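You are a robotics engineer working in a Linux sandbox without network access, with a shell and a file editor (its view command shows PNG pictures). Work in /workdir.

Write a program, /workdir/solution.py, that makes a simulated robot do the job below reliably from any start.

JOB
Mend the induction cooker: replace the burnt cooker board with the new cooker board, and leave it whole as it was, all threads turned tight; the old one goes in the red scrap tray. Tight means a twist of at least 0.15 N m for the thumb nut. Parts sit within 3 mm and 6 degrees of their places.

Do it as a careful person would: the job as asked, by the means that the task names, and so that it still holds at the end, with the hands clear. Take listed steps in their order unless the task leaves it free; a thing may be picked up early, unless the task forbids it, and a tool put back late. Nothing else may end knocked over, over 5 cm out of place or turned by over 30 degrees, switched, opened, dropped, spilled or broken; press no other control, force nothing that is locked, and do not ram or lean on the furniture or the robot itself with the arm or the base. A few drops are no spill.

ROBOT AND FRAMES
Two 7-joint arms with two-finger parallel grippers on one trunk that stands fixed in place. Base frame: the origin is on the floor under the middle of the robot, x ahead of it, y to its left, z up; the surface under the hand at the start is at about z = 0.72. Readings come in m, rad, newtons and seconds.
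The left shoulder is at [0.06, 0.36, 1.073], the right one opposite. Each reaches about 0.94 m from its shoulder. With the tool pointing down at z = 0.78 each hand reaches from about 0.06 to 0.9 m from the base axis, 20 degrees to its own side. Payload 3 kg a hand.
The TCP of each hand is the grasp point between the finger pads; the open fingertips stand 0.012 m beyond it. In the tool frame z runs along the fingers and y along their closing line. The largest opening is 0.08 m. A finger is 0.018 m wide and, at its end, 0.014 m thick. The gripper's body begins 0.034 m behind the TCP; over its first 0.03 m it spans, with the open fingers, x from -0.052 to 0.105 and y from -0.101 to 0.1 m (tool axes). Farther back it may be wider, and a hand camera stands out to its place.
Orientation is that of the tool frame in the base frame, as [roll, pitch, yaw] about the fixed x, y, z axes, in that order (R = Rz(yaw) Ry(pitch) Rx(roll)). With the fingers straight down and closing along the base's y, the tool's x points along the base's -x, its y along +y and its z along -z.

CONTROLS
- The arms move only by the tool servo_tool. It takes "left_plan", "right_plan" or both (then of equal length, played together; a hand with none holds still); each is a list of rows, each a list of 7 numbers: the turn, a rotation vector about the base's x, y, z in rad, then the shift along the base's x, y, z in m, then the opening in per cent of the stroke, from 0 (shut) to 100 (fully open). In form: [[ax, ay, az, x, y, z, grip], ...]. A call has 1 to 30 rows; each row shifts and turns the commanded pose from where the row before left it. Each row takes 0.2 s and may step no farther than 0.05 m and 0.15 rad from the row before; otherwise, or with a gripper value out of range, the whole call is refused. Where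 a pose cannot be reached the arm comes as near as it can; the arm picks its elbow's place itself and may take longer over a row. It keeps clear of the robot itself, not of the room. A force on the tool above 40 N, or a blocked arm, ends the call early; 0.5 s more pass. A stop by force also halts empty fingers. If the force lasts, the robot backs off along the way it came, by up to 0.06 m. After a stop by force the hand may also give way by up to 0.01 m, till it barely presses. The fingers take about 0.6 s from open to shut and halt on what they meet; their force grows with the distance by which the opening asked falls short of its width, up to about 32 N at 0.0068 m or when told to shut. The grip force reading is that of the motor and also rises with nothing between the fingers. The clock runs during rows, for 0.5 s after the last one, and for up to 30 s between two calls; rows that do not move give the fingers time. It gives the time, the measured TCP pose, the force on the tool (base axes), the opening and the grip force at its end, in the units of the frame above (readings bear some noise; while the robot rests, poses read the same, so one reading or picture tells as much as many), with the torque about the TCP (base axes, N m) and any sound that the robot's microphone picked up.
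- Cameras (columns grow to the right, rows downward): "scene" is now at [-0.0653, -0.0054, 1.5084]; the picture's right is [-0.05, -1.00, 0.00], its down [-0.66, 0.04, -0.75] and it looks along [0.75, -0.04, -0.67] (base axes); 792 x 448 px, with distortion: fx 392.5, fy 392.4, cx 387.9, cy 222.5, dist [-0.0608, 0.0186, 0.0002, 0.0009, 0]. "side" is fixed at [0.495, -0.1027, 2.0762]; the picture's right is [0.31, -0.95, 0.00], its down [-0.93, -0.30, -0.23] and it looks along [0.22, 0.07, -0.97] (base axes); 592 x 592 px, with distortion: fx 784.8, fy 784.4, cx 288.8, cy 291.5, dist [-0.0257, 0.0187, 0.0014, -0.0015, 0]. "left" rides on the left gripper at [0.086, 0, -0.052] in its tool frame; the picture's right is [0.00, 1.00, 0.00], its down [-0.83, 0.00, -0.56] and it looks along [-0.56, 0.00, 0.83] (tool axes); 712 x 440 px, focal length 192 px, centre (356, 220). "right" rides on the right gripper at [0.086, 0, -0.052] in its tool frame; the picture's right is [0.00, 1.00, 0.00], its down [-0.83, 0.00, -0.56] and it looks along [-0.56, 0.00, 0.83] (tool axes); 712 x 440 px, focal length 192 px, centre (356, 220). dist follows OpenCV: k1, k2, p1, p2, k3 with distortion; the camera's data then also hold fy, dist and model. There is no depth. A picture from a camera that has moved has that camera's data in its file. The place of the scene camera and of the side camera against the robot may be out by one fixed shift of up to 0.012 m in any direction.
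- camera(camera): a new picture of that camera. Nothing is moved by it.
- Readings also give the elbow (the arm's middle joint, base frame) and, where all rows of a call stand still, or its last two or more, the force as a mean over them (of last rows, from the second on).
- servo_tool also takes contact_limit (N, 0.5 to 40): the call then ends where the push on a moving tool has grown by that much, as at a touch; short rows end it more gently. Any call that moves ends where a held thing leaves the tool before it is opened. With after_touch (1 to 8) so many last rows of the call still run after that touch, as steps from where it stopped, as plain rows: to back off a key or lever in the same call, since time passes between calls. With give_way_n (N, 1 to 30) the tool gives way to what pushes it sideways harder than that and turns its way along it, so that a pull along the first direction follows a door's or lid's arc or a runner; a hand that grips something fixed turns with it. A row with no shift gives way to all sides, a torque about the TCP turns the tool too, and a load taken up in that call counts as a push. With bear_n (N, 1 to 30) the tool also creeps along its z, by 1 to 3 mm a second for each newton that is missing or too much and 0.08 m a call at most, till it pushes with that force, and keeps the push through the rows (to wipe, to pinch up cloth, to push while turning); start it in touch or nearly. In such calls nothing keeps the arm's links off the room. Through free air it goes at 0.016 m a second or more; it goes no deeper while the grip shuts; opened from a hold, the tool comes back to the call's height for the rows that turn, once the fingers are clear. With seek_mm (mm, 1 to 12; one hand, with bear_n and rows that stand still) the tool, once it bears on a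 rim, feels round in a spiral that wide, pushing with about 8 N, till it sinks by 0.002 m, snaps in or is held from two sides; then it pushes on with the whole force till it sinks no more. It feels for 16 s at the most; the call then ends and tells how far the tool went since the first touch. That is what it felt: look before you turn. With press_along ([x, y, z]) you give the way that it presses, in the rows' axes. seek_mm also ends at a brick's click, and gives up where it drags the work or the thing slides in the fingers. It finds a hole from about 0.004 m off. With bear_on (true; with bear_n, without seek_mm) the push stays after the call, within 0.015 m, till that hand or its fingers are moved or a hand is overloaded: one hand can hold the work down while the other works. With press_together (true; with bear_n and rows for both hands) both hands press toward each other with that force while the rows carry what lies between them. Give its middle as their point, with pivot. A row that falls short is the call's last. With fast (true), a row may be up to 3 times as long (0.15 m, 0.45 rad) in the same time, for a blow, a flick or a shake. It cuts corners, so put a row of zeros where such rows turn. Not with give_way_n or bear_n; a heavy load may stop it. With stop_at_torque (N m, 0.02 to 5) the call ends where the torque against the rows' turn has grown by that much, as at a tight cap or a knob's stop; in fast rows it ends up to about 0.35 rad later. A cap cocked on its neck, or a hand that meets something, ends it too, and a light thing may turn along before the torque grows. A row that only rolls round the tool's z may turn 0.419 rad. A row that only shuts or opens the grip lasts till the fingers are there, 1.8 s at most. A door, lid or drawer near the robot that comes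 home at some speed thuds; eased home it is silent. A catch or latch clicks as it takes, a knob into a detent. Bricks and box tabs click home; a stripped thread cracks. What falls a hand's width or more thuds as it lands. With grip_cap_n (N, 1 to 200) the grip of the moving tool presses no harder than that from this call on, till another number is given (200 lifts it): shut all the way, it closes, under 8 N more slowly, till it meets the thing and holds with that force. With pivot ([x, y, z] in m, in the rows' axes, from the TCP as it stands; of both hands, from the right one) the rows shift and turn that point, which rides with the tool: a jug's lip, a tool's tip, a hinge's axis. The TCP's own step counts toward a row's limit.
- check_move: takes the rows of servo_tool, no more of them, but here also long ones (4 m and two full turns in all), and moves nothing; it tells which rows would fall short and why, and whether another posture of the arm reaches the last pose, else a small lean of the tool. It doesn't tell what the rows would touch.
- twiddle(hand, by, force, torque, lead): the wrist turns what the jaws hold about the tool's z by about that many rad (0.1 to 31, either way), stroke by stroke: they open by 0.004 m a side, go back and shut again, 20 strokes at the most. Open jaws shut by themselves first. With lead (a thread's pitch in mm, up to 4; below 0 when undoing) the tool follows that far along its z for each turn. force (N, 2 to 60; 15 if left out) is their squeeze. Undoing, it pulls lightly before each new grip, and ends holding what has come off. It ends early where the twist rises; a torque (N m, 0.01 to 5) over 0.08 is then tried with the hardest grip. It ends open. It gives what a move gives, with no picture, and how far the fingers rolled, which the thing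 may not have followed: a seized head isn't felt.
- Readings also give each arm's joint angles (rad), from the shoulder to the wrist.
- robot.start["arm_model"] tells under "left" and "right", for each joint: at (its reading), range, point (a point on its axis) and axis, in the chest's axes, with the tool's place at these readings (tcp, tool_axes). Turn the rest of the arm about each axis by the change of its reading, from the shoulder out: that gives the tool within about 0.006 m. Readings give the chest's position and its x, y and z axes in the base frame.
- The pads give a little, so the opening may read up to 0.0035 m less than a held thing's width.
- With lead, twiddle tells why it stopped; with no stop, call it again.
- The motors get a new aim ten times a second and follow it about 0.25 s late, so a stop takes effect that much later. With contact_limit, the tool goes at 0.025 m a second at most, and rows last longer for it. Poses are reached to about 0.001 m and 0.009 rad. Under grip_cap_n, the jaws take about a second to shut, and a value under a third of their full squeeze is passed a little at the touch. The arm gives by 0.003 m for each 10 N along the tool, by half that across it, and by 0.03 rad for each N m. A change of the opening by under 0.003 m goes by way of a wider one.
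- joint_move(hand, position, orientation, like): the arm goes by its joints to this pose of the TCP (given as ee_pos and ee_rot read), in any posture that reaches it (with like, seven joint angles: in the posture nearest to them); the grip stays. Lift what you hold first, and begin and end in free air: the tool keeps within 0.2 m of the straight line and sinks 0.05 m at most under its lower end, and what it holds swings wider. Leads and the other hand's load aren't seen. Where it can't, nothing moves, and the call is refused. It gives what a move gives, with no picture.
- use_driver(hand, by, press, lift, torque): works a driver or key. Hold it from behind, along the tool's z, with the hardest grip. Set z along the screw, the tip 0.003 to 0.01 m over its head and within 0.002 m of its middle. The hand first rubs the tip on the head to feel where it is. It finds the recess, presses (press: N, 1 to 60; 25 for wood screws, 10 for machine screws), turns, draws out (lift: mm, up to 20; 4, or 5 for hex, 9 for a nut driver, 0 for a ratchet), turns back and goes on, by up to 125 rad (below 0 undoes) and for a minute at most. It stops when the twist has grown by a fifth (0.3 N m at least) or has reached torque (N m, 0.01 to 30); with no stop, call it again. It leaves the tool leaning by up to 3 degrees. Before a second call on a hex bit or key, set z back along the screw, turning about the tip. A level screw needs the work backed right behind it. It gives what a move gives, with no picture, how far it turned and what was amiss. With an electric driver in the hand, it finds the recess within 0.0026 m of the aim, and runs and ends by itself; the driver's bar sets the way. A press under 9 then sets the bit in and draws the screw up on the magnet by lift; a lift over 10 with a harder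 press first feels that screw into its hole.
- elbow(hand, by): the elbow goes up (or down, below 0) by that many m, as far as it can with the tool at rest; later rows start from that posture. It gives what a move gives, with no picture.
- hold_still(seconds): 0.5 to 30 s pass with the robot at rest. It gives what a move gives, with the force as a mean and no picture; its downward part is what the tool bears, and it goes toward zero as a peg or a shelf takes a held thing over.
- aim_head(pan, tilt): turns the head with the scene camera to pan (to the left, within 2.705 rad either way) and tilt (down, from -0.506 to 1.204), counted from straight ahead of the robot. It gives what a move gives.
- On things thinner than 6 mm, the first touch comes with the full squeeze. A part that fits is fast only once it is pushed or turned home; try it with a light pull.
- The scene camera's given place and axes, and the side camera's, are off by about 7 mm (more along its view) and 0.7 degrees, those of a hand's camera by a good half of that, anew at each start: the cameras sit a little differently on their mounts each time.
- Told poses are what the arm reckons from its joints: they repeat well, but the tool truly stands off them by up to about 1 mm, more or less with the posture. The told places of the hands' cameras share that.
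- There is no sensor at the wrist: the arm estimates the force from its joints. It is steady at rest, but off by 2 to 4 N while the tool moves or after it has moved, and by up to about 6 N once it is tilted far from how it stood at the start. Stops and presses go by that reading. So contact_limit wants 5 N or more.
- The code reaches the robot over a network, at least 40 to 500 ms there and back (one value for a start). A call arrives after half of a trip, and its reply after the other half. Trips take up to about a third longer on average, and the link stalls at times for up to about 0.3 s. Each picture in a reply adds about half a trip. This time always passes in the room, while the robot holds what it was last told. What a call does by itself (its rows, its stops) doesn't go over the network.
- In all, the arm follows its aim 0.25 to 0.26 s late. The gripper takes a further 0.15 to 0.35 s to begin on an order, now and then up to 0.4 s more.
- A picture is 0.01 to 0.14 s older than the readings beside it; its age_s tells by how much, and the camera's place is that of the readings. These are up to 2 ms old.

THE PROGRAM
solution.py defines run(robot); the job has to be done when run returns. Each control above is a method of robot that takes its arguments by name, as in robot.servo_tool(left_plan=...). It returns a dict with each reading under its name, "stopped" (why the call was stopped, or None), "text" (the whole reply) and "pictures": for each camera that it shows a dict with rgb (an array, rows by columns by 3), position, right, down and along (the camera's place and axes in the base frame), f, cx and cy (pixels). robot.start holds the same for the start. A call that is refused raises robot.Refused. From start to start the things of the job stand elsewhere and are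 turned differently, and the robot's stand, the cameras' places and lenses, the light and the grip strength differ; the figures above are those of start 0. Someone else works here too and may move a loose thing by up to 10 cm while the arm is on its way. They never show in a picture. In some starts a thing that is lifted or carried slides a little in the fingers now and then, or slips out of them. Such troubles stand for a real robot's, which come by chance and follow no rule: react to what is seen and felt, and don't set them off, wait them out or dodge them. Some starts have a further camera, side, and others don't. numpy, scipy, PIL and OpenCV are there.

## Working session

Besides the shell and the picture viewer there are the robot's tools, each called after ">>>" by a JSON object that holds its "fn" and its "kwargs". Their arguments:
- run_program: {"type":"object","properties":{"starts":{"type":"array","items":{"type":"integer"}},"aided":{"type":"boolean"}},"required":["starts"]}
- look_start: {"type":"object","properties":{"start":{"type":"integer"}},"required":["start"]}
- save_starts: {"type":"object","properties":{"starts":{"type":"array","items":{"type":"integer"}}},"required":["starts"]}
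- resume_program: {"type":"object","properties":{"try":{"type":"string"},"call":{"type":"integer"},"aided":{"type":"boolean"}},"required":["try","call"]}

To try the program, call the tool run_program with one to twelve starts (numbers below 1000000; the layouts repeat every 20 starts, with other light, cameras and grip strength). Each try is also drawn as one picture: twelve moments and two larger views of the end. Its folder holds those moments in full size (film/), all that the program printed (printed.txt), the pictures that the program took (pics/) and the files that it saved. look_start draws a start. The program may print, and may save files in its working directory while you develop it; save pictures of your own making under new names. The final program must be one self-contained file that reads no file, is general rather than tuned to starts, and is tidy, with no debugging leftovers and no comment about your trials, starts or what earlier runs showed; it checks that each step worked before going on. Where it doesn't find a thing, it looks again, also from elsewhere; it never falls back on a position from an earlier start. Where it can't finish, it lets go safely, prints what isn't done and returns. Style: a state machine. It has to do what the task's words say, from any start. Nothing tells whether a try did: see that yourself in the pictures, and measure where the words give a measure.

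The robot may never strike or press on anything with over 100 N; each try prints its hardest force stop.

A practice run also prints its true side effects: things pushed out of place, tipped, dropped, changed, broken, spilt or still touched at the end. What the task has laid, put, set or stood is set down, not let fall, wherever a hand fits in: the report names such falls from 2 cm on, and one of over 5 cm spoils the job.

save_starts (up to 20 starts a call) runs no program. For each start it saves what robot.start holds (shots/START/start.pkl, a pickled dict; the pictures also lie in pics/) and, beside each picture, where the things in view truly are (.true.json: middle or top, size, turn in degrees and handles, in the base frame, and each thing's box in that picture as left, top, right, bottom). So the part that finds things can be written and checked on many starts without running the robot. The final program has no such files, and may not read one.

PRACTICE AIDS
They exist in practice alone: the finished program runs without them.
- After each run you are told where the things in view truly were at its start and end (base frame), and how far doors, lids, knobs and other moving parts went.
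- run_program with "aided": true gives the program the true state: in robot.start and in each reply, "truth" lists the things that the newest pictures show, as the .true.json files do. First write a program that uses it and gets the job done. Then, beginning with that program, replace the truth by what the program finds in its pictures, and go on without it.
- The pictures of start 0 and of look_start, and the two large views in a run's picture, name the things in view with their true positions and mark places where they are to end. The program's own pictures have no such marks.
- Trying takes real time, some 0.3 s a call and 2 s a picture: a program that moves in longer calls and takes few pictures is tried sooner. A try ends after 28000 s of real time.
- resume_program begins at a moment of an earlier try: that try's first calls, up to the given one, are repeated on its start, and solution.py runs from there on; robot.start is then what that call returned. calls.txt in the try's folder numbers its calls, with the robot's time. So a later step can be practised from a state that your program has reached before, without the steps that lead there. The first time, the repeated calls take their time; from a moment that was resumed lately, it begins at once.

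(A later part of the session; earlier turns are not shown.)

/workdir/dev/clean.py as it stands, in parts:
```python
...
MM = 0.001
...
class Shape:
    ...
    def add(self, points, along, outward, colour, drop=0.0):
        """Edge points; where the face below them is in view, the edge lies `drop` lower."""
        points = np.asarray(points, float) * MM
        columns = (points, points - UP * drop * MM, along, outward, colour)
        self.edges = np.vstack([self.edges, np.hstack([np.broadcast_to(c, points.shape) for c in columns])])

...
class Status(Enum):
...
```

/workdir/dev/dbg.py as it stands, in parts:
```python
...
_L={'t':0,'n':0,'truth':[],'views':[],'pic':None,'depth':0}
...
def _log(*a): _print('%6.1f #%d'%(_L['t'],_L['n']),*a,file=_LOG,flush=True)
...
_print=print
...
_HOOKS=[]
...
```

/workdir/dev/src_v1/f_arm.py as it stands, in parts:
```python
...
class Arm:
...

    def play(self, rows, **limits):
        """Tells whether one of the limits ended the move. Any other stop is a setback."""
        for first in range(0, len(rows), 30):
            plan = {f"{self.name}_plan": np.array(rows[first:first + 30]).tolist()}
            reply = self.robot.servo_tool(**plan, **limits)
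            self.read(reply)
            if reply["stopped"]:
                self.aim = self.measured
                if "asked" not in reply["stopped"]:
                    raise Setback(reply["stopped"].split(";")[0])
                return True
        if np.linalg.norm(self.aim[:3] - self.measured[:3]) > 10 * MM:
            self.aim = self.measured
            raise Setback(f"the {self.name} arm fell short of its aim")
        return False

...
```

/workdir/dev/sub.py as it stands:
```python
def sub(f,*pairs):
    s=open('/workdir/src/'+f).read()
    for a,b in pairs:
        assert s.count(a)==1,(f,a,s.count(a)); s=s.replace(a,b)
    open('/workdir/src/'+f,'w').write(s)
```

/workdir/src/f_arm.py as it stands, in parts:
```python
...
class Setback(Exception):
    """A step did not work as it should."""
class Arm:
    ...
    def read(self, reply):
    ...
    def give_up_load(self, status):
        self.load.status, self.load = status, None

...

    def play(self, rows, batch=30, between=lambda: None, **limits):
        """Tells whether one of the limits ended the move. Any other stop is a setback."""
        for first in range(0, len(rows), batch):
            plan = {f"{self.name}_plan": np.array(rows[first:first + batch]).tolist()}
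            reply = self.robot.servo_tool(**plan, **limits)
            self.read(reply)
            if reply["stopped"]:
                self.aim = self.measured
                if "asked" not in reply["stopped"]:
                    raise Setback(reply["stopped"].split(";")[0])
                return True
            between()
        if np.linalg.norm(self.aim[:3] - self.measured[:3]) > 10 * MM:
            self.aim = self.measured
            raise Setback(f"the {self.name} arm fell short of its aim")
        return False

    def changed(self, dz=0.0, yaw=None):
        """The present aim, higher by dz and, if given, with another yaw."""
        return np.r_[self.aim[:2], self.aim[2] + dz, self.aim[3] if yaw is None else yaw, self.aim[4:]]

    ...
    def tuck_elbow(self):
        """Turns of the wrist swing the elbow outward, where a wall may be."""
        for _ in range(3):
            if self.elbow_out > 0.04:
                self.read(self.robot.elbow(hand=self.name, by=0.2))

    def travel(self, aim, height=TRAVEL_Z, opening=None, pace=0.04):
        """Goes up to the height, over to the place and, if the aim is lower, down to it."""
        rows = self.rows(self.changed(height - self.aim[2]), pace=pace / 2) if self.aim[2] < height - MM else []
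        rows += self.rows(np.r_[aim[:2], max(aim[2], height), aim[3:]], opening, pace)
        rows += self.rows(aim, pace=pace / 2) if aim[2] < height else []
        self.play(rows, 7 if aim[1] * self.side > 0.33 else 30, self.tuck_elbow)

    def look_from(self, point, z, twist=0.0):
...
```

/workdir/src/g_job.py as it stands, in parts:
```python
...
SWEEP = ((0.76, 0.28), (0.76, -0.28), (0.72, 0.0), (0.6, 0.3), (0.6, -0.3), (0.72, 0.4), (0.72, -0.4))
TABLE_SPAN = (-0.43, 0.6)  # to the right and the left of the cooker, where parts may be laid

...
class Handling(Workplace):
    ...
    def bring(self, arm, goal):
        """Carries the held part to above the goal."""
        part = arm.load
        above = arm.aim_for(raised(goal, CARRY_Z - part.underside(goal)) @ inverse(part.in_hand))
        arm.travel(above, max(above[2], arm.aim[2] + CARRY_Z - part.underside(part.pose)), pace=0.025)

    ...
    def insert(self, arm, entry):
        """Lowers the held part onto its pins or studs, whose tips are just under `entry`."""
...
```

>>> {"fn": "run_program", "kwargs": {"starts": [19,17], "aided": true}}

```text
start 19: the program ran to its end; ended at 183 s after 91 calls; force stops 0; side effects: none; picture: runs/020_start19/film.png
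truly, at the start (base frame, m): new cooker board middle [0.685, -0.194, 0.741], turned 86.0 degrees; heating coil middle [0.757, 0.01, 0.769], turned -90.0 degrees; thumb nut middle [0.808, -0.069, 0.772], turned -90.0 degrees; thumb nut middle [0.808, 0.089, 0.772], turned -90.0 degrees; thumb nut middle [0.663, 0.01, 0.772], turned -90.0 degrees; burnt cooker board middle [0.815, 0.01, 0.744], turned -90.0 degrees; scrap top [0.797, 0.314, 0.724], turned -100.0 degrees; spare board pad middle [0.769, -0.229, 0.725], turned -92.0 degrees; opened induction cooker middle [0.745, 0.01, 0.745], turned -90.0 degrees; red scrap tray middle [0.797, 0.314, 0.731], turned -100.0 degrees
truly, at the end (base frame, m): new cooker board middle [0.685, -0.194, 0.741], turned 86.0 degrees; heating coil middle [0.757, 0.01, 0.769], turned -90.0 degrees; thumb nut middle [0.808, -0.069, 0.772], turned -90.0 degrees; thumb nut middle [0.808, 0.089, 0.772], turned -90.0 degrees; thumb nut middle [0.663, 0.01, 0.772], turned -90.0 degrees; burnt cooker board middle [0.815, 0.01, 0.744], turned -90.0 degrees; scrap top [0.797, 0.314, 0.724], turned -100.0 degrees; spare board pad middle [0.769, -0.229, 0.725], turned -92.0 degrees; red scrap tray middle [0.797, 0.314, 0.731], turned -100.0 degrees; opened induction cooker middle [0.745, 0.01, 0.745], turned -90.0 degrees
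 [ 0.6  -0.41  0.8   2.1 ] elbow [0.27, -0.4188, 1.316] out 0.039
 [ 0.76 -0.41  0.8   2.1 ] elbow [0.346, -0.403, 1.225] out 0.023
 [ 0.6  -0.44  0.8   2.09] elbow [0.273, -0.4008, 1.317] out 0.009
 [ 0.76 -0.44  0.8   2.09] elbow [0.345, -0.413, 1.223] out 0.020
 [ 0.6  -0.47  0.8   2.09] elbow [0.273, -0.4141, 1.3151] out 0.011
 [ 0.76 -0.47  0.8   2.08] elbow [0.3451, -0.426, 1.2189] out 0.021
 [ 0.6  -0.5   0.8   2.08] elbow [0.273, -0.428, 1.3109] out 0.013
 [ 0.76 -0.5   0.8   2.08] elbow [0.3429, -0.438, 1.215] out 0.021

start 17: the program ran to its end; ended at 169 s after 94 calls; force stops 0; side effects: none; picture: runs/020_start17/film.png
truly, at the start (base frame, m): new cooker board middle [0.756, -0.291, 0.744], turned -4.0 degrees; heating coil middle [0.757, 0.01, 0.769], turned -90.0 degrees; thumb nut middle [0.808, -0.069, 0.772], turned -90.0 degrees; thumb nut middle [0.808, 0.089, 0.772], turned -90.0 degrees; thumb nut middle [0.663, 0.01, 0.772], turned -90.0 degrees; burnt cooker board middle [0.815, 0.01, 0.744], turned -90.0 degrees; scrap top [0.808, 0.322, 0.724], turned -84.0 degrees; red scrap tray middle [0.808, 0.322, 0.731], turned -84.0 degrees; opened induction cooker middle [0.745, 0.01, 0.745], turned -90.0 degrees; spare board pad middle [0.818, -0.234, 0.725], turned -95.0 degrees
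truly, at the end (base frame, m): new cooker board middle [0.756, -0.291, 0.744], turned -4.0 degrees; heating coil middle [0.757, 0.01, 0.769], turned -90.0 degrees; thumb nut middle [0.808, -0.069, 0.772], turned -90.0 degrees; thumb nut middle [0.808, 0.089, 0.772], turned -90.0 degrees; thumb nut middle [0.663, 0.01, 0.772], turned -90.0 degrees; burnt cooker board middle [0.815, 0.01, 0.744], turned -90.0 degrees; scrap top [0.808, 0.322, 0.724], turned -84.0 degrees; spare board pad middle [0.818, -0.234, 0.725], turned -95.0 degrees; red scrap tray middle [0.808, 0.322, 0.731], turned -84.0 degrees; opened induction cooker middle [0.745, 0.01, 0.745], turned -90.0 degrees
 [ 0.6  -0.41  0.8   2.1 ] elbow [0.27, -0.4228, 1.3148] out 0.043
 [ 0.76 -0.41  0.8   2.1 ] elbow [0.3452, -0.414, 1.2239] out 0.034
 [ 0.6  -0.44  0.8   2.09] elbow [0.2721, -0.4121, 1.316] out 0.020
 [ 0.76 -0.44  0.8   2.09] elbow [0.343, -0.428, 1.2209] out 0.035
 [ 0.6  -0.47  0.8   2.09] elbow [0.271, -0.4241, 1.314] out 0.021
 [ 0.76 -0.47  0.8   2.08] elbow [0.3421, -0.4369, 1.218] out 0.032
 [ 0.6  -0.5   0.8   2.08] elbow [0.2698, -0.436, 1.3111] out 0.021
 [ 0.76 -0.5   0.8   2.08] elbow [0.341, -0.449, 1.213] out 0.032
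```

```bash
cd /workdir && python - <<'E'
import sys; sys.path.insert(0,'dev')
from sub import sub
sub('f_arm.py',
('def play(self, rows, batch=30, between=lambda: None, **limits):','def play(self, rows, **limits):'),
('range(0, len(rows), batch)','range(0, len(rows), 30)'),('rows[first:first + batch]','rows[first:first + 30]'),
('            between()\n',''),
('''                self.read(self.robot.elbow(hand=self.name, by=0.2))
''','''                self.read(self.robot.elbow(hand=self.name, by=0.2))
                self.aim = self.measured
'''),
('''        rows = self.rows(self.changed(height - self.aim[2]), pace=pace / 2) if self.aim[2] < height - MM else []
        rows += self.rows(np.r_[aim[:2], max(aim[2], height), aim[3:]], opening, pace)
        rows += self.rows(aim, pace=pace / 2) if aim[2] < height else []
        self.play(rows, 7 if aim[1] * self.side > 0.33 else 30, self.tuck_elbow)
''','''        above = np.r_[aim[:2], max(aim[2], height), aim[3:]]
        while aim[1] * self.side > 0.39 and (self.aim[3] - aim[3]) * self.side > 1.2:  # far out, turn in stages
            self.travel(np.r_[above[:3], self.aim[3] - self.side, above[4:]], height, opening, pace)
        rows = self.rows(self.changed(height - self.aim[2]), pace=pace / 2) if self.aim[2] < height - MM else []
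        rows += self.rows(above, opening, pace)
        self.play(rows + (self.rows(aim, pace=pace / 2) if aim[2] < height else []))
        self.tuck_elbow()
'''))
sub('g_job.py',('TABLE_SPAN = (-0.43, 0.6)','TABLE_SPAN = (-0.46, 0.6)'))
E
cat > dev/drops.py <<'E'

def _drops(j):
    import random
    rng=random.Random(int(abs(j.arms[0].robot.start['right_ee_pos'][0])*1e5)+_SEED); done=set(); bring=j.bring
    def f(arm,goal):
        part=arm.load
        if part.name in done or len(done)>=4 or rng.random()>_P.get(part.name,0.2): return bring(arm,goal)
        done.add(part.name); play=arm.play
        def p(rows,**k):
            arm.play=play
            n=rng.randrange(0,max(1,len(rows)-2)); _print('DROP',part.name,n,len(rows),'#%d'%_L['n']); _log('!!! DROP',part.name,n,len(rows))
            play(rows[:n]+[r[:6]+[min(100,(arm.load_width+0.012)/0.08*100)] for r in rows[n:n+3]]) if False else None
            r=arm.robot.servo_tool(**{arm.name+'_plan':np.array((rows[:n]+[r[:6]+[min(100,(arm.load_width+0.012)/0.08*100)] for r in rows[n:n+2]])[-30:]).tolist()})
            arm.read(r); arm.aim=arm.measured; arm.opening=arm.width; arm.give_up_load(Status.LOST)
            raise Setback('practice drop')
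        arm.play=p
        try: return bring(arm,goal)
        finally: arm.play=play
    j.bring=f
_SEED=0; _P={'coil':0.45,'burnt board':0.5,'new board':0.45}
_HOOKS.append(_drops)
E
sed -i '/if False else None/d' dev/drops.py; dev/mk.sh dev/drops.py
```

```text
1638 solution.py
```

>>> {"fn": "run_program", "kwargs": {"starts": [40,41,42,43,44,45,47,52,53,55,58,59], "aided": true}}

```text
start 40: the program ran to its end; ended at 1418 s after 665 calls; force stops 0; side effects: none; picture: runs/021_start40/film.png
truly, at the start (base frame, m): new cooker board middle [0.811, -0.274, 0.744], turned -146.0 degrees; heating coil middle [0.757, 0.01, 0.769], turned -90.0 degrees; thumb nut middle [0.808, -0.069, 0.772], turned -90.0 degrees; thumb nut middle [0.808, 0.089, 0.772], turned -90.0 degrees; thumb nut middle [0.663, 0.01, 0.772], turned -90.0 degrees; burnt cooker board middle [0.815, 0.01, 0.744], turned -90.0 degrees; scrap top [0.836, 0.288, 0.724], turned -92.0 degrees; red scrap tray middle [0.836, 0.288, 0.731], turned -92.0 degrees; spare board pad middle [0.838, -0.24, 0.725], turned -125.0 degrees; opened induction cooker middle [0.745, 0.01, 0.745], turned -90.0 degrees
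truly, at the end (base frame, m): new cooker board middle [0.811, 0.008, 0.744], turned -90.0 degrees; heating coil middle [0.755, 0.008, 0.769], turned -90.0 degrees; thumb nut middle [0.805, -0.071, 0.772], turned 2.0 degrees; thumb nut middle [0.806, 0.087, 0.772], turned -10.0 degrees; thumb nut middle [0.66, 0.008, 0.772], turned 26.0 degrees; burnt cooker board middle [0.835, 0.286, 0.738], turned -93.0 degrees; scrap top [0.836, 0.288, 0.724], turned -92.0 degrees; red scrap tray middle [0.836, 0.288, 0.731], turned -92.0 degrees; spare board pad middle [0.838, -0.24, 0.725], turned -125.0 degrees
DROP right thumb nut 0 22 #95
While trying to unscrew the right thumb nut: practice drop [t=210 #96]
DROP front thumb nut 13 23 #176
While trying to unscrew the front thumb nut: practice drop [t=393 #177]
DROP coil 3 15 #251
While trying to lift out the coil: practice drop [t=555 #252]
DROP burnt board 0 1 #291
While trying to put the burnt board in the tray: practice drop [t=651 #292]
The cooker is mended. [t=1418 #665]

start 41: the program ran to its end; ended at 199 s after 114 calls; force stops 0; side effects: none; picture: runs/021_start41/film.png
truly, at the start (base frame, m): new cooker board middle [0.671, -0.246, 0.741], turned -165.0 degrees; heating coil middle [0.757, 0.01, 0.769], turned -90.0 degrees; thumb nut middle [0.808, -0.069, 0.772], turned -90.0 degrees; thumb nut middle [0.808, 0.089, 0.772], turned -90.0 degrees; thumb nut middle [0.663, 0.01, 0.772], turned -90.0 degrees; burnt cooker board middle [0.815, 0.01, 0.744], turned -90.0 degrees; scrap top [0.814, 0.326, 0.724], turned -59.0 degrees; spare board pad middle [0.771, -0.232, 0.725], turned -88.0 degrees; opened induction cooker middle [0.745, 0.01, 0.745], turned -90.0 degrees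; red scrap tray middle [0.814, 0.326, 0.731], turned -59.0 degrees
truly, at the end (base frame, m): new cooker board middle [0.671, -0.246, 0.741], turned -165.0 degrees; heating coil middle [0.757, 0.01, 0.769], turned -90.0 degrees; thumb nut middle [0.808, -0.069, 0.772], turned -90.0 degrees; thumb nut middle [0.808, 0.089, 0.772], turned -90.0 degrees; thumb nut middle [0.663, 0.01, 0.772], turned -90.0 degrees; burnt cooker board middle [0.815, 0.01, 0.744], turned -90.0 degrees; scrap top [0.814, 0.326, 0.724], turned -59.0 degrees; spare board pad middle [0.771, -0.232, 0.725], turned -88.0 degrees; red scrap tray middle [0.814, 0.326, 0.731], turned -59.0 degrees
While trying to survey the cooker: the views of the right camera do not agree [t=22 #15]
While trying to survey the cooker: the views of the right camera do not agree [t=48 #30]
While trying to survey the cooker: the views of the right camera do not agree [t=72 #44]
While trying to survey the cooker: the views of the right camera do not agree [t=97 #58]
While trying to survey the cooker: the views of the right camera do not agree [t=120 #71]
While trying to survey the cooker: the views of the right camera do not agree [t=144 #85]
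While trying to survey the cooker: the views of the right camera do not agree [t=170 #99]
While trying to survey the cooker: the views of the right camera do not agree [t=194 #113]
Not done: survey the cooker; put the burnt board in the tray; put the new board in its seat; put the coil in its seat; set the left thumb nut on its thread; turn the left thumb nut tight; set the front thumb nut on its thread; turn the front thumb nut tight; set the right thumb nut on its thread; turn the right thumb nut tight [t=199 #114]

start 42: the program ran to its end; ended at 1197 s after 697 calls; force stops 0; side effects: none; picture: runs/021_start42/film.png
truly, at the start (base frame, m): new cooker board middle [0.727, -0.207, 0.744], turned 62.0 degrees; heating coil middle [0.757, 0.01, 0.769], turned -90.0 degrees; thumb nut middle [0.808, -0.069, 0.772], turned -90.0 degrees; thumb nut middle [0.808, 0.089, 0.772], turned -90.0 degrees; thumb nut middle [0.663, 0.01, 0.772], turned -90.0 degrees; burnt cooker board middle [0.815, 0.01, 0.744], turned -90.0 degrees; scrap top [0.832, 0.306, 0.724], turned -113.0 degrees; spare board pad middle [0.783, -0.253, 0.725], turned -92.0 degrees; opened induction cooker middle [0.745, 0.01, 0.745], turned -90.0 degrees
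truly, at the end (base frame, m): new cooker board middle [0.811, 0.005, 0.744], turned -90.0 degrees; heating coil middle [0.754, 0.005, 0.769], turned -90.0 degrees; thumb nut middle [0.805, -0.073, 0.772], turned -7.0 degrees; thumb nut middle [0.806, 0.084, 0.772], turned 122.0 degrees; thumb nut middle [0.66, 0.006, 0.772], turned 147.0 degrees; burnt cooker board middle [0.835, 0.304, 0.738], turned 66.0 degrees; scrap top [0.832, 0.306, 0.724], turned -113.0 degrees; spare board pad middle [0.783, -0.253, 0.725], turned -92.0 degrees; red scrap tray middle [0.832, 0.306, 0.731], turned -113.0 degrees
DROP front thumb nut 4 23 #156
While trying to unscrew the front thumb nut: practice drop [t=295 #157]
DROP coil 10 16 #254
While trying to lift out the coil: practice drop [t=470 #255]
DROP burnt board 0 24 #270
While trying to put the burnt board in the tray: practice drop [t=493 #271]
DROP left thumb nut 7 13 #396
While trying to set the left thumb nut on its thread: practice drop [t=691 #397]
The cooker is mended. [t=1197 #697]

start 43: the program ran to its end; ended at 1541 s after 405 calls; force stops 0; side effects: none; picture: runs/021_start43/film.png
truly, at the start (base frame, m): new cooker board middle [0.741, -0.214, 0.744], turned 75.0 degrees; heating coil middle [0.757, 0.01, 0.769], turned -90.0 degrees; thumb nut middle [0.808, -0.069, 0.772], turned -90.0 degrees; thumb nut middle [0.808, 0.089, 0.772], turned -90.0 degrees; thumb nut middle [0.663, 0.01, 0.772], turned -90.0 degrees; burnt cooker board middle [0.815, 0.01, 0.744], turned -90.0 degrees; scrap top [0.779, 0.312, 0.724], turned -84.0 degrees; red scrap tray middle [0.779, 0.312, 0.731], turned -84.0 degrees; spare board pad middle [0.798, -0.228, 0.725], turned -72.0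 degrees; opened induction cooker middle [0.745, 0.01, 0.745], turned -90.0 degrees
truly, at the end (base frame, m): new cooker board middle [0.741, -0.214, 0.744], turned 75.0 degrees; heating coil middle [0.655, 0.361, 0.746], turned -90.0 degrees; thumb nut middle [0.644, -0.203, 0.727], turned -133.0 degrees; thumb nut middle [0.646, 0.219, 0.727], turned -34.0 degrees; thumb nut middle [0.638, -0.255, 0.727], turned -145.0 degrees; burnt cooker board middle [0.687, 0.472, 0.756], turned -62.0 degrees; scrap top [0.779, 0.312, 0.724], turned -84.0 degrees; red scrap tray middle [0.779, 0.312, 0.731], turned -84.0 degrees; spare board pad middle [0.798, -0.228, 0.725], turned -72.0 degrees
DROP coil 15 23 #233
While trying to lift out the coil: practice drop [t=476 #234]
While trying to put the burnt board in the tray: the hand met something on its way down [t=510 #255]
DROP burnt board 7 16 #277
While trying to put the burnt board in the tray: practice drop [t=551 #278]
While trying to put the burnt board in the tray: the burnt board lies where the fingers cannot get at it [t=646 #293]
While trying to put the burnt board in the tray: the burnt board lies where the fingers cannot get at it [t=888 #317]
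While trying to put the burnt board in the tray: the burnt board lies where the fingers cannot get at it [t=1009 #330]
While trying to put the burnt board in the tray: the burnt board lies where the fingers cannot get at it [t=1233 #352]
While trying to put the burnt board in the tray: the burnt board is not where it was [t=1352 #368]
While trying to put the burnt board in the tray: the burnt board lies where the fingers cannot get at it [t=1417 #383]
Not done: put the burnt board in the tray; put the new board in its seat; put the coil in its seat; set the left thumb nut on its thread; turn the left thumb nut tight; set the front thumb nut on its thread; turn the front thumb nut tight; set the right thumb nut on its thread; turn the right thumb nut tight [t=1541 #405]

start 44: the program ran to its end; ended at 1279 s after 761 calls; force stops 0; side effects: none; picture: runs/021_start44/film.png
truly, at the start (base frame, m): new cooker board middle [0.816, -0.296, 0.744], turned 33.0 degrees; heating coil middle [0.757, 0.01, 0.769], turned -90.0 degrees; thumb nut middle [0.808, -0.069, 0.772], turned -90.0 degrees; thumb nut middle [0.808, 0.089, 0.772], turned -90.0 degrees; thumb nut middle [0.663, 0.01, 0.772], turned -90.0 degrees; burnt cooker board middle [0.815, 0.01, 0.744], turned -90.0 degrees; scrap top [0.803, 0.277, 0.724], turned -101.0 degrees; spare board pad middle [0.789, -0.257, 0.725], turned -108.0 degrees; red scrap tray middle [0.803, 0.277, 0.731], turned -101.0 degrees; opened induction cooker middle [0.745, 0.01, 0.745], turned -90.0 degrees
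truly, at the end (base frame, m): new cooker board middle [0.813, 0.016, 0.744], turned -88.0 degrees; heating coil middle [0.757, 0.015, 0.769], turned -88.0 degrees; thumb nut middle [0.81, -0.062, 0.772], turned -91.0 degrees; thumb nut middle [0.804, 0.095, 0.772], turned -13.0 degrees; thumb nut middle [0.662, 0.011, 0.772], turned -20.0 degrees; burnt cooker board middle [0.803, 0.275, 0.738], turned -101.0 degrees; scrap top [0.803, 0.277, 0.724], turned -101.0 degrees; spare board pad middle [0.789, -0.257, 0.725], turned -108.0 degrees; red scrap tray middle [0.803, 0.277, 0.731], turned -101.0 degrees
DROP front thumb nut 7 23 #154
While trying to unscrew the front thumb nut: practice drop [t=285 #155]
While trying to lift out the coil: stopped in row 8 (left hand): the held thing left the tool [t=466 #259]
DROP coil 5 18 #275
While trying to lift out the coil: practice drop [t=496 #276]
DROP new board 6 18 #341
While trying to put the new board in its seat: practice drop [t=603 #342]
DROP right thumb nut 0 28 #616
While trying to set the right thumb nut on its thread: practice drop [t=1028 #617]
While trying to set the right thumb nut on its thread: stopped in row 8 (right hand): the held thing left the tool [t=1052 #635]
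The cooker is mended. [t=1279 #761]

start 45: the program ran to its end; ended at 1306 s after 718 calls; force stops 0; side effects: none; picture: runs/021_start45/film.png
truly, at the start (base frame, m): new cooker board middle [0.827, -0.288, 0.744], turned 67.0 degrees; heating coil middle [0.757, 0.01, 0.769], turned -90.0 degrees; thumb nut middle [0.808, -0.069, 0.772], turned -90.0 degrees; thumb nut middle [0.808, 0.089, 0.772], turned -90.0 degrees; thumb nut middle [0.663, 0.01, 0.772], turned -90.0 degrees; burnt cooker board middle [0.815, 0.01, 0.744], turned -90.0 degrees; scrap top [0.822, 0.246, 0.724], turned -89.0 degrees; spare board pad middle [0.862, -0.239, 0.725], turned -102.0 degrees; opened induction cooker middle [0.745, 0.01, 0.745], turned -90.0 degrees; red scrap tray middle [0.822, 0.246, 0.731], turned -89.0 degrees
truly, at the end (base frame, m): new cooker board middle [0.812, 0.005, 0.744], turned -90.0 degrees; heating coil middle [0.755, 0.005, 0.769], turned -90.0 degrees; thumb nut middle [0.805, -0.074, 0.772], turned 5.0 degrees; thumb nut middle [0.806, 0.083, 0.772], turned 19.0 degrees; thumb nut middle [0.661, 0.005, 0.772], turned 5.0 degrees; burnt cooker board middle [0.819, 0.248, 0.738], turned -89.0 degrees; scrap top [0.822, 0.246, 0.724], turned -89.0 degrees; red scrap tray middle [0.822, 0.246, 0.731], turned -89.0 degrees; spare board pad middle [0.862, -0.239, 0.725], turned -102.0 degrees
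DROP coil 0 15 #233
While trying to lift out the coil: practice drop [t=442 #234]
DROP burnt board 3 16 #270
While trying to put the burnt board in the tray: practice drop [t=510 #271]
While trying to put the new board in its seat: the new board is not where it was [t=663 #335]
While trying to put the coil in its seat: stopped in row 7 (left hand): the held thing left the tool [t=735 #379]
DROP left thumb nut 6 13 #422
While trying to set the left thumb nut on its thread: practice drop [t=797 #423]
DROP right thumb nut 2 27 #612
While trying to set the right thumb nut on its thread: practice drop [t=1125 #613]
The cooker is mended. [t=1306 #718]

start 47: the program ran to its end; ended at 3215 s after 1082 calls; force stops 0; side effects: ic base tipped; ic base on the floor; ic burnt on the floor; ic coil on the floor; ic nut1 on the floor; ic nut2 on the floor; picture: runs/021_start47/film.png
truly, at the start (base frame, m): new cooker board middle [0.798, -0.409, 0.743], turned 52.0 degrees; heating coil middle [0.757, -0.09, 0.769], turned -90.0 degrees; thumb nut middle [0.808, -0.169, 0.772], turned -90.0 degrees; thumb nut middle [0.808, -0.011, 0.772], turned -90.0 degrees; thumb nut middle [0.663, -0.09, 0.772], turned -90.0 degrees; burnt cooker board middle [0.815, -0.09, 0.744], turned -90.0 degrees; scrap top [0.764, 0.21, 0.724], turned -55.0 degrees; red scrap tray middle [0.764, 0.21, 0.731], turned -55.0 degrees; opened induction cooker middle [0.745, -0.09, 0.745], turned -90.0 degrees; spare board pad middle [0.844, -0.335, 0.725], turned -110.0 degrees
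truly, at the end (base frame, m): new cooker board middle [0.798, -0.409, 0.743], turned 52.0 degrees; heating coil middle [0.527, -0.265, 0.011], turned -35.0 degrees; thumb nut middle [0.56, -0.353, 0.008], turned 176.0 degrees; thumb nut middle [0.432, -0.261, 0.008], turned -52.0 degrees; thumb nut middle [0.545, -0.514, 0.727], turned -167.0 degrees; burnt cooker board middle [0.493, -0.312, 0.035], turned -35.0 degrees; scrap top [0.764, 0.21, 0.724], turned -55.0 degrees; red scrap tray middle [0.764, 0.21, 0.731], turned -55.0 degrees; spare board pad middle [0.844, -0.335, 0.725], turned -110.0 degrees
While trying to unscrew the right thumb nut: the hand met something on its way down [t=183 #86]
While trying to draw the cooker within reach: the cooker is not to be seen [t=547 #234]
While trying to find the cooker: the cooker is not to be seen [t=727 #289]
While trying to find the cooker: the cooker is not to be seen [t=907 #341]
While trying to find the cooker: the cooker is not to be seen [t=1078 #393]
While trying to find the cooker: the cooker is not to be seen [t=1233 #445]
While trying to find the cooker: the cooker is not to be seen [t=1399 #497]
While trying to find the cooker: the cooker is not to be seen [t=1565 #549]
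While trying to find the cooker: the cooker is not to be seen [t=1732 #601]
While trying to find the cooker: the cooker is not to be seen [t=1893 #653]
While trying to slide the cooker back to its place: the cooker is not to be seen [t=2050 #706]
While trying to slide the cooker back to its place: the cooker is not to be seen [t=2210 #758]
While trying to slide the cooker back to its place: the cooker is not to be seen [t=2375 #814]
While trying to slide the cooker back to its place: the cooker is not to be seen [t=2536 #868]
While trying to slide the cooker back to its place: the cooker is not to be seen [t=2700 #920]
While trying to slide the cooker back to its place: the cooker is not to be seen [t=2857 #972]
While trying to slide the cooker back to its place: the cooker is not to be seen [t=3034 #1029]
While trying to slide the cooker back to its place: the cooker is not to be seen [t=3211 #1081]
Not done: find the cooker; unscrew the left thumb nut; lift out the coil; put the burnt board in the tray; put the new board in its seat; put the coil in its seat; turn the left thumb nut tight; set the front thumb nut on its thread; turn the front thumb nut tight; set the right thumb nut on its thread; turn the right thumb nut tight; slide the cooker back to its place [t=3215 #1082]

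start 52: the program ran to its end; ended at 1608 s after 705 calls; force stops 0; side effects: none; picture: runs/021_start52/film.png
truly, at the start (base frame, m): new cooker board middle [0.843, -0.235, 0.744], turned 178.0 degrees; heating coil middle [0.757, 0.01, 0.769], turned -90.0 degrees; thumb nut middle [0.808, -0.069, 0.772], turned -90.0 degrees; thumb nut middle [0.808, 0.089, 0.772], turned -90.0 degrees; thumb nut middle [0.663, 0.01, 0.772], turned -90.0 degrees; burnt cooker board middle [0.815, 0.01, 0.744], turned -90.0 degrees; scrap top [0.816, 0.292, 0.724], turned -106.0 degrees; opened induction cooker middle [0.745, 0.01, 0.745], turned -90.0 degrees
truly, at the end (base frame, m): new cooker board middle [0.81, 0.012, 0.744], turned -89.0 degrees; heating coil middle [0.752, 0.011, 0.769], turned -89.0 degrees; thumb nut middle [0.804, -0.067, 0.772], turned 0.0 degrees; thumb nut middle [0.802, 0.091, 0.772], turned -2.0 degrees; thumb nut middle [0.658, 0.009, 0.772], turned -1.0 degrees; burnt cooker board middle [0.816, 0.291, 0.738], turned -107.0 degrees; scrap top [0.816, 0.292, 0.724], turned -106.0 degrees; red scrap tray middle [0.816, 0.292, 0.731], turned -106.0 degrees; spare board pad middle [0.861, -0.247, 0.725], turned -82.0 degrees
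DROP burnt board 12 16 #254
While trying to put the burnt board in the tray: practice drop [t=529 #255]
While trying to put the burnt board in the tray: the burnt board lies where the fingers cannot get at it [t=630 #269]
While trying to put the burnt board in the tray: the burnt board is not where it was [t=756 #283]
While trying to put the burnt board in the tray: the burnt board is not where it was [t=861 #299]
DROP coil 2 20 #398
While trying to put the coil in its seat: practice drop [t=1044 #399]
While trying to set the left thumb nut on its thread: the left thumb nut is not where it was [t=1095 #436]
The cooker is mended. [t=1608 #705]

start 53: the program ran to its end; ended at 1302 s after 687 calls; force stops 0; side effects: none; picture: runs/021_start53/film.png
truly, at the start (base frame, m): new cooker board middle [0.741, -0.287, 0.744], turned 51.0 degrees; heating coil middle [0.757, 0.01, 0.769], turned -90.0 degrees; thumb nut middle [0.808, -0.069, 0.772], turned -90.0 degrees; thumb nut middle [0.808, 0.089, 0.772], turned -90.0 degrees; thumb nut middle [0.663, 0.01, 0.772], turned -90.0 degrees; burnt cooker board middle [0.815, 0.01, 0.744], turned -90.0 degrees; scrap top [0.777, 0.264, 0.724], turned -97.0 degrees; red scrap tray middle [0.777, 0.264, 0.731], turned -97.0 degrees; opened induction cooker middle [0.745, 0.01, 0.745], turned -90.0 degrees; spare board pad middle [0.801, -0.244, 0.725], turned -87.0 degrees
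truly, at the end (base frame, m): new cooker board middle [0.805, 0.01, 0.744], turned -89.0 degrees; heating coil middle [0.749, 0.008, 0.769], turned -88.0 degrees; thumb nut middle [0.801, -0.069, 0.772], turned -8.0 degrees; thumb nut middle [0.797, 0.088, 0.772], turned 0.0 degrees; thumb nut middle [0.654, 0.006, 0.772], turned 157.0 degrees; burnt cooker board middle [0.775, 0.262, 0.738], turned -97.0 degrees; scrap top [0.777, 0.264, 0.724], turned -97.0 degrees; red scrap tray middle [0.777, 0.264, 0.731], turned -97.0 degrees; spare board pad middle [0.801, -0.244, 0.725], turned -87.0 degrees
DROP front thumb nut 3 23 #152
While trying to unscrew the front thumb nut: practice drop [t=322 #153]
DROP new board 1 21 #297
While trying to put the new board in its seat: practice drop [t=600 #298]
The cooker is mended. [t=1302 #687]

start 55: the program ran to its end; ended at 1420 s after 646 calls; force stops 0; side effects: none; picture: runs/021_start55/film.png
truly, at the start (base frame, m): new cooker board middle [0.839, -0.23, 0.744], turned 76.0 degrees; heating coil middle [0.757, 0.01, 0.769], turned -90.0 degrees; thumb nut middle [0.808, -0.069, 0.772], turned -90.0 degrees; thumb nut middle [0.808, 0.089, 0.772], turned -90.0 degrees; thumb nut middle [0.663, 0.01, 0.772], turned -90.0 degrees; burnt cooker board middle [0.815, 0.01, 0.744], turned -90.0 degrees; scrap top [0.849, 0.287, 0.724], turned -100.0 degrees; opened induction cooker middle [0.745, 0.01, 0.745], turned -90.0 degrees; spare board pad middle [0.866, -0.243, 0.725], turned -100.0 degrees; red scrap tray middle [0.849, 0.287, 0.731], turned -100.0 degrees
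truly, at the end (base frame, m): new cooker board middle [0.813, 0.013, 0.744], turned -89.0 degrees; heating coil middle [0.757, 0.012, 0.769], turned -89.0 degrees; thumb nut middle [0.809, -0.066, 0.772], turned -6.0 degrees; thumb nut middle [0.806, 0.092, 0.772], turned 3.0 degrees; thumb nut middle [0.662, 0.01, 0.772], turned 6.0 degrees; burnt cooker board middle [0.84, 0.287, 0.738], turned -100.0 degrees; scrap top [0.849, 0.287, 0.724], turned -100.0 degrees; red scrap tray middle [0.849, 0.287, 0.731], turned -100.0 degrees; spare board pad middle [0.866, -0.243, 0.725], turned -100.0 degrees
DROP coil 0 15 #230
While trying to lift out the coil: practice drop [t=518 #231]
DROP burnt board 0 2 #269
While trying to put the burnt board in the tray: practice drop [t=602 #270]
DROP new board 3 24 #292
While trying to put the new board in its seat: practice drop [t=684 #293]
While trying to set the right thumb nut on its thread: the right thumb nut is not where it was [t=1204 #547]
The cooker is mended. [t=1420 #646]

start 58: the program ran to its end; ended at 1438 s after 763 calls; force stops 0; side effects: none; picture: runs/021_start58/film.png
truly, at the start (base frame, m): new cooker board middle [0.798, -0.226, 0.744], turned 95.0 degrees; heating coil middle [0.757, 0.01, 0.769], turned -90.0 degrees; thumb nut middle [0.808, -0.069, 0.772], turned -90.0 degrees; thumb nut middle [0.808, 0.089, 0.772], turned -90.0 degrees; thumb nut middle [0.663, 0.01, 0.772], turned -90.0 degrees; burnt cooker board middle [0.815, 0.01, 0.744], turned -90.0 degrees; scrap top [0.763, 0.312, 0.724], turned -86.0 degrees; red scrap tray middle [0.763, 0.312, 0.731], turned -86.0 degrees; spare board pad middle [0.829, -0.222, 0.725], turned -96.0 degrees;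 opened induction cooker middle [0.745, 0.01, 0.745], turned -90.0 degrees
truly, at the end (base frame, m): new cooker board middle [0.809, 0.008, 0.744], turned -90.0 degrees; heating coil middle [0.752, 0.007, 0.769], turned -90.0 degrees; thumb nut middle [0.802, -0.072, 0.772], turned 153.0 degrees; thumb nut middle [0.802, 0.086, 0.772], turned 25.0 degrees; thumb nut middle [0.657, 0.007, 0.772], turned 7.0 degrees; burnt cooker board middle [0.763, 0.313, 0.738], turned -86.0 degrees; scrap top [0.763, 0.312, 0.724], turned -86.0 degrees; red scrap tray middle [0.763, 0.312, 0.731], turned -86.0 degrees; spare board pad middle [0.829, -0.222, 0.725], turned -96.0 degrees
While trying to unscrew the right thumb nut: the right thumb nut has slipped out of the fingers [t=190 #97]
DROP left thumb nut 4 8 #214
While trying to unscrew the left thumb nut: practice drop [t=428 #215]
DROP coil 18 22 #232
While trying to lift out the coil: practice drop [t=460 #233]
DROP burnt board 3 18 #248
While trying to put the burnt board in the tray: practice drop [t=489 #249]
While trying to put the burnt board in the tray: the hand met something on its way down [t=576 #275]
While trying to put the burnt board in the tray: stopped in row 9 (left hand): the held thing left the tool [t=616 #298]
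While trying to put the burnt board in the tray: the hand met something on its way down [t=650 #320]
While trying to put the burnt board in the tray: the hand met something on its way down [t=696 #348]
DROP right thumb nut 23 27 #619
While trying to set the right thumb nut on its thread: practice drop [t=1183 #620]
The cooker is mended. [t=1438 #763]

start 59: the program ran to its end; ended at 2387 s after 860 calls; force stops 0; side effects: none; picture: runs/021_start59/film.png
truly, at the start (base frame, m): new cooker board middle [0.685, -0.194, 0.741], turned 86.0 degrees; heating coil middle [0.757, 0.01, 0.769], turned -90.0 degrees; thumb nut middle [0.808, -0.069, 0.772], turned -90.0 degrees; thumb nut middle [0.808, 0.089, 0.772], turned -90.0 degrees; thumb nut middle [0.663, 0.01, 0.772], turned -90.0 degrees; burnt cooker board middle [0.815, 0.01, 0.744], turned -90.0 degrees; scrap top [0.797, 0.314, 0.724], turned -100.0 degrees; red scrap tray middle [0.797, 0.314, 0.731], turned -100.0 degrees; spare board pad middle [0.769, -0.229, 0.725], turned -92.0 degrees; opened induction cooker middle [0.745, 0.01, 0.745], turned -90.0 degrees
truly, at the end (base frame, m): new cooker board middle [0.812, 0.009, 0.744], turned -89.0 degrees; heating coil middle [0.755, 0.008, 0.769], turned -89.0 degrees; thumb nut middle [0.806, -0.07, 0.772], turned 34.0 degrees; thumb nut middle [0.805, 0.087, 0.772], turned 13.0 degrees; thumb nut middle [0.66, 0.007, 0.772], turned 3.0 degrees; burnt cooker board middle [0.796, 0.312, 0.738], turned -100.0 degrees; scrap top [0.797, 0.314, 0.724], turned -100.0 degrees; red scrap tray middle [0.797, 0.314, 0.731], turned -100.0 degrees; spare board pad middle [0.769, -0.229, 0.725], turned -92.0 degrees
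DROP coil 1 21 #232
While trying to lift out the coil: practice drop [t=468 #233]
DROP burnt board 11 17 #273
While trying to put the burnt board in the tray: practice drop [t=576 #274]
While trying to put the burnt board in the tray: the left arm fell short of its aim [t=707 #289]
While trying to put the burnt board in the tray: the burnt board is not where it was [t=879 #312]
While trying to put the burnt board in the tray: the burnt board lies where the fingers cannot get at it [t=1085 #338]
While trying to put the burnt board in the tray: the burnt board is not where it was [t=1232 #360]
While trying to put the burnt board in the tray: the burnt board is not where it was [t=1368 #378]
DROP new board 11 27 #443
While trying to put the new board in its seat: practice drop [t=1640 #444]
While trying to put the new board in its seat: stopped in row 8 (right hand): the held thing left the tool [t=1668 #464]
While trying to put the new board in its seat: the new board is not where it was [t=1733 #501]
While trying to set the right thumb nut on its thread: stopped in row 18 (right hand): the held thing left the tool [t=2165 #736]
The cooker is mended. [t=2387 #860]
```

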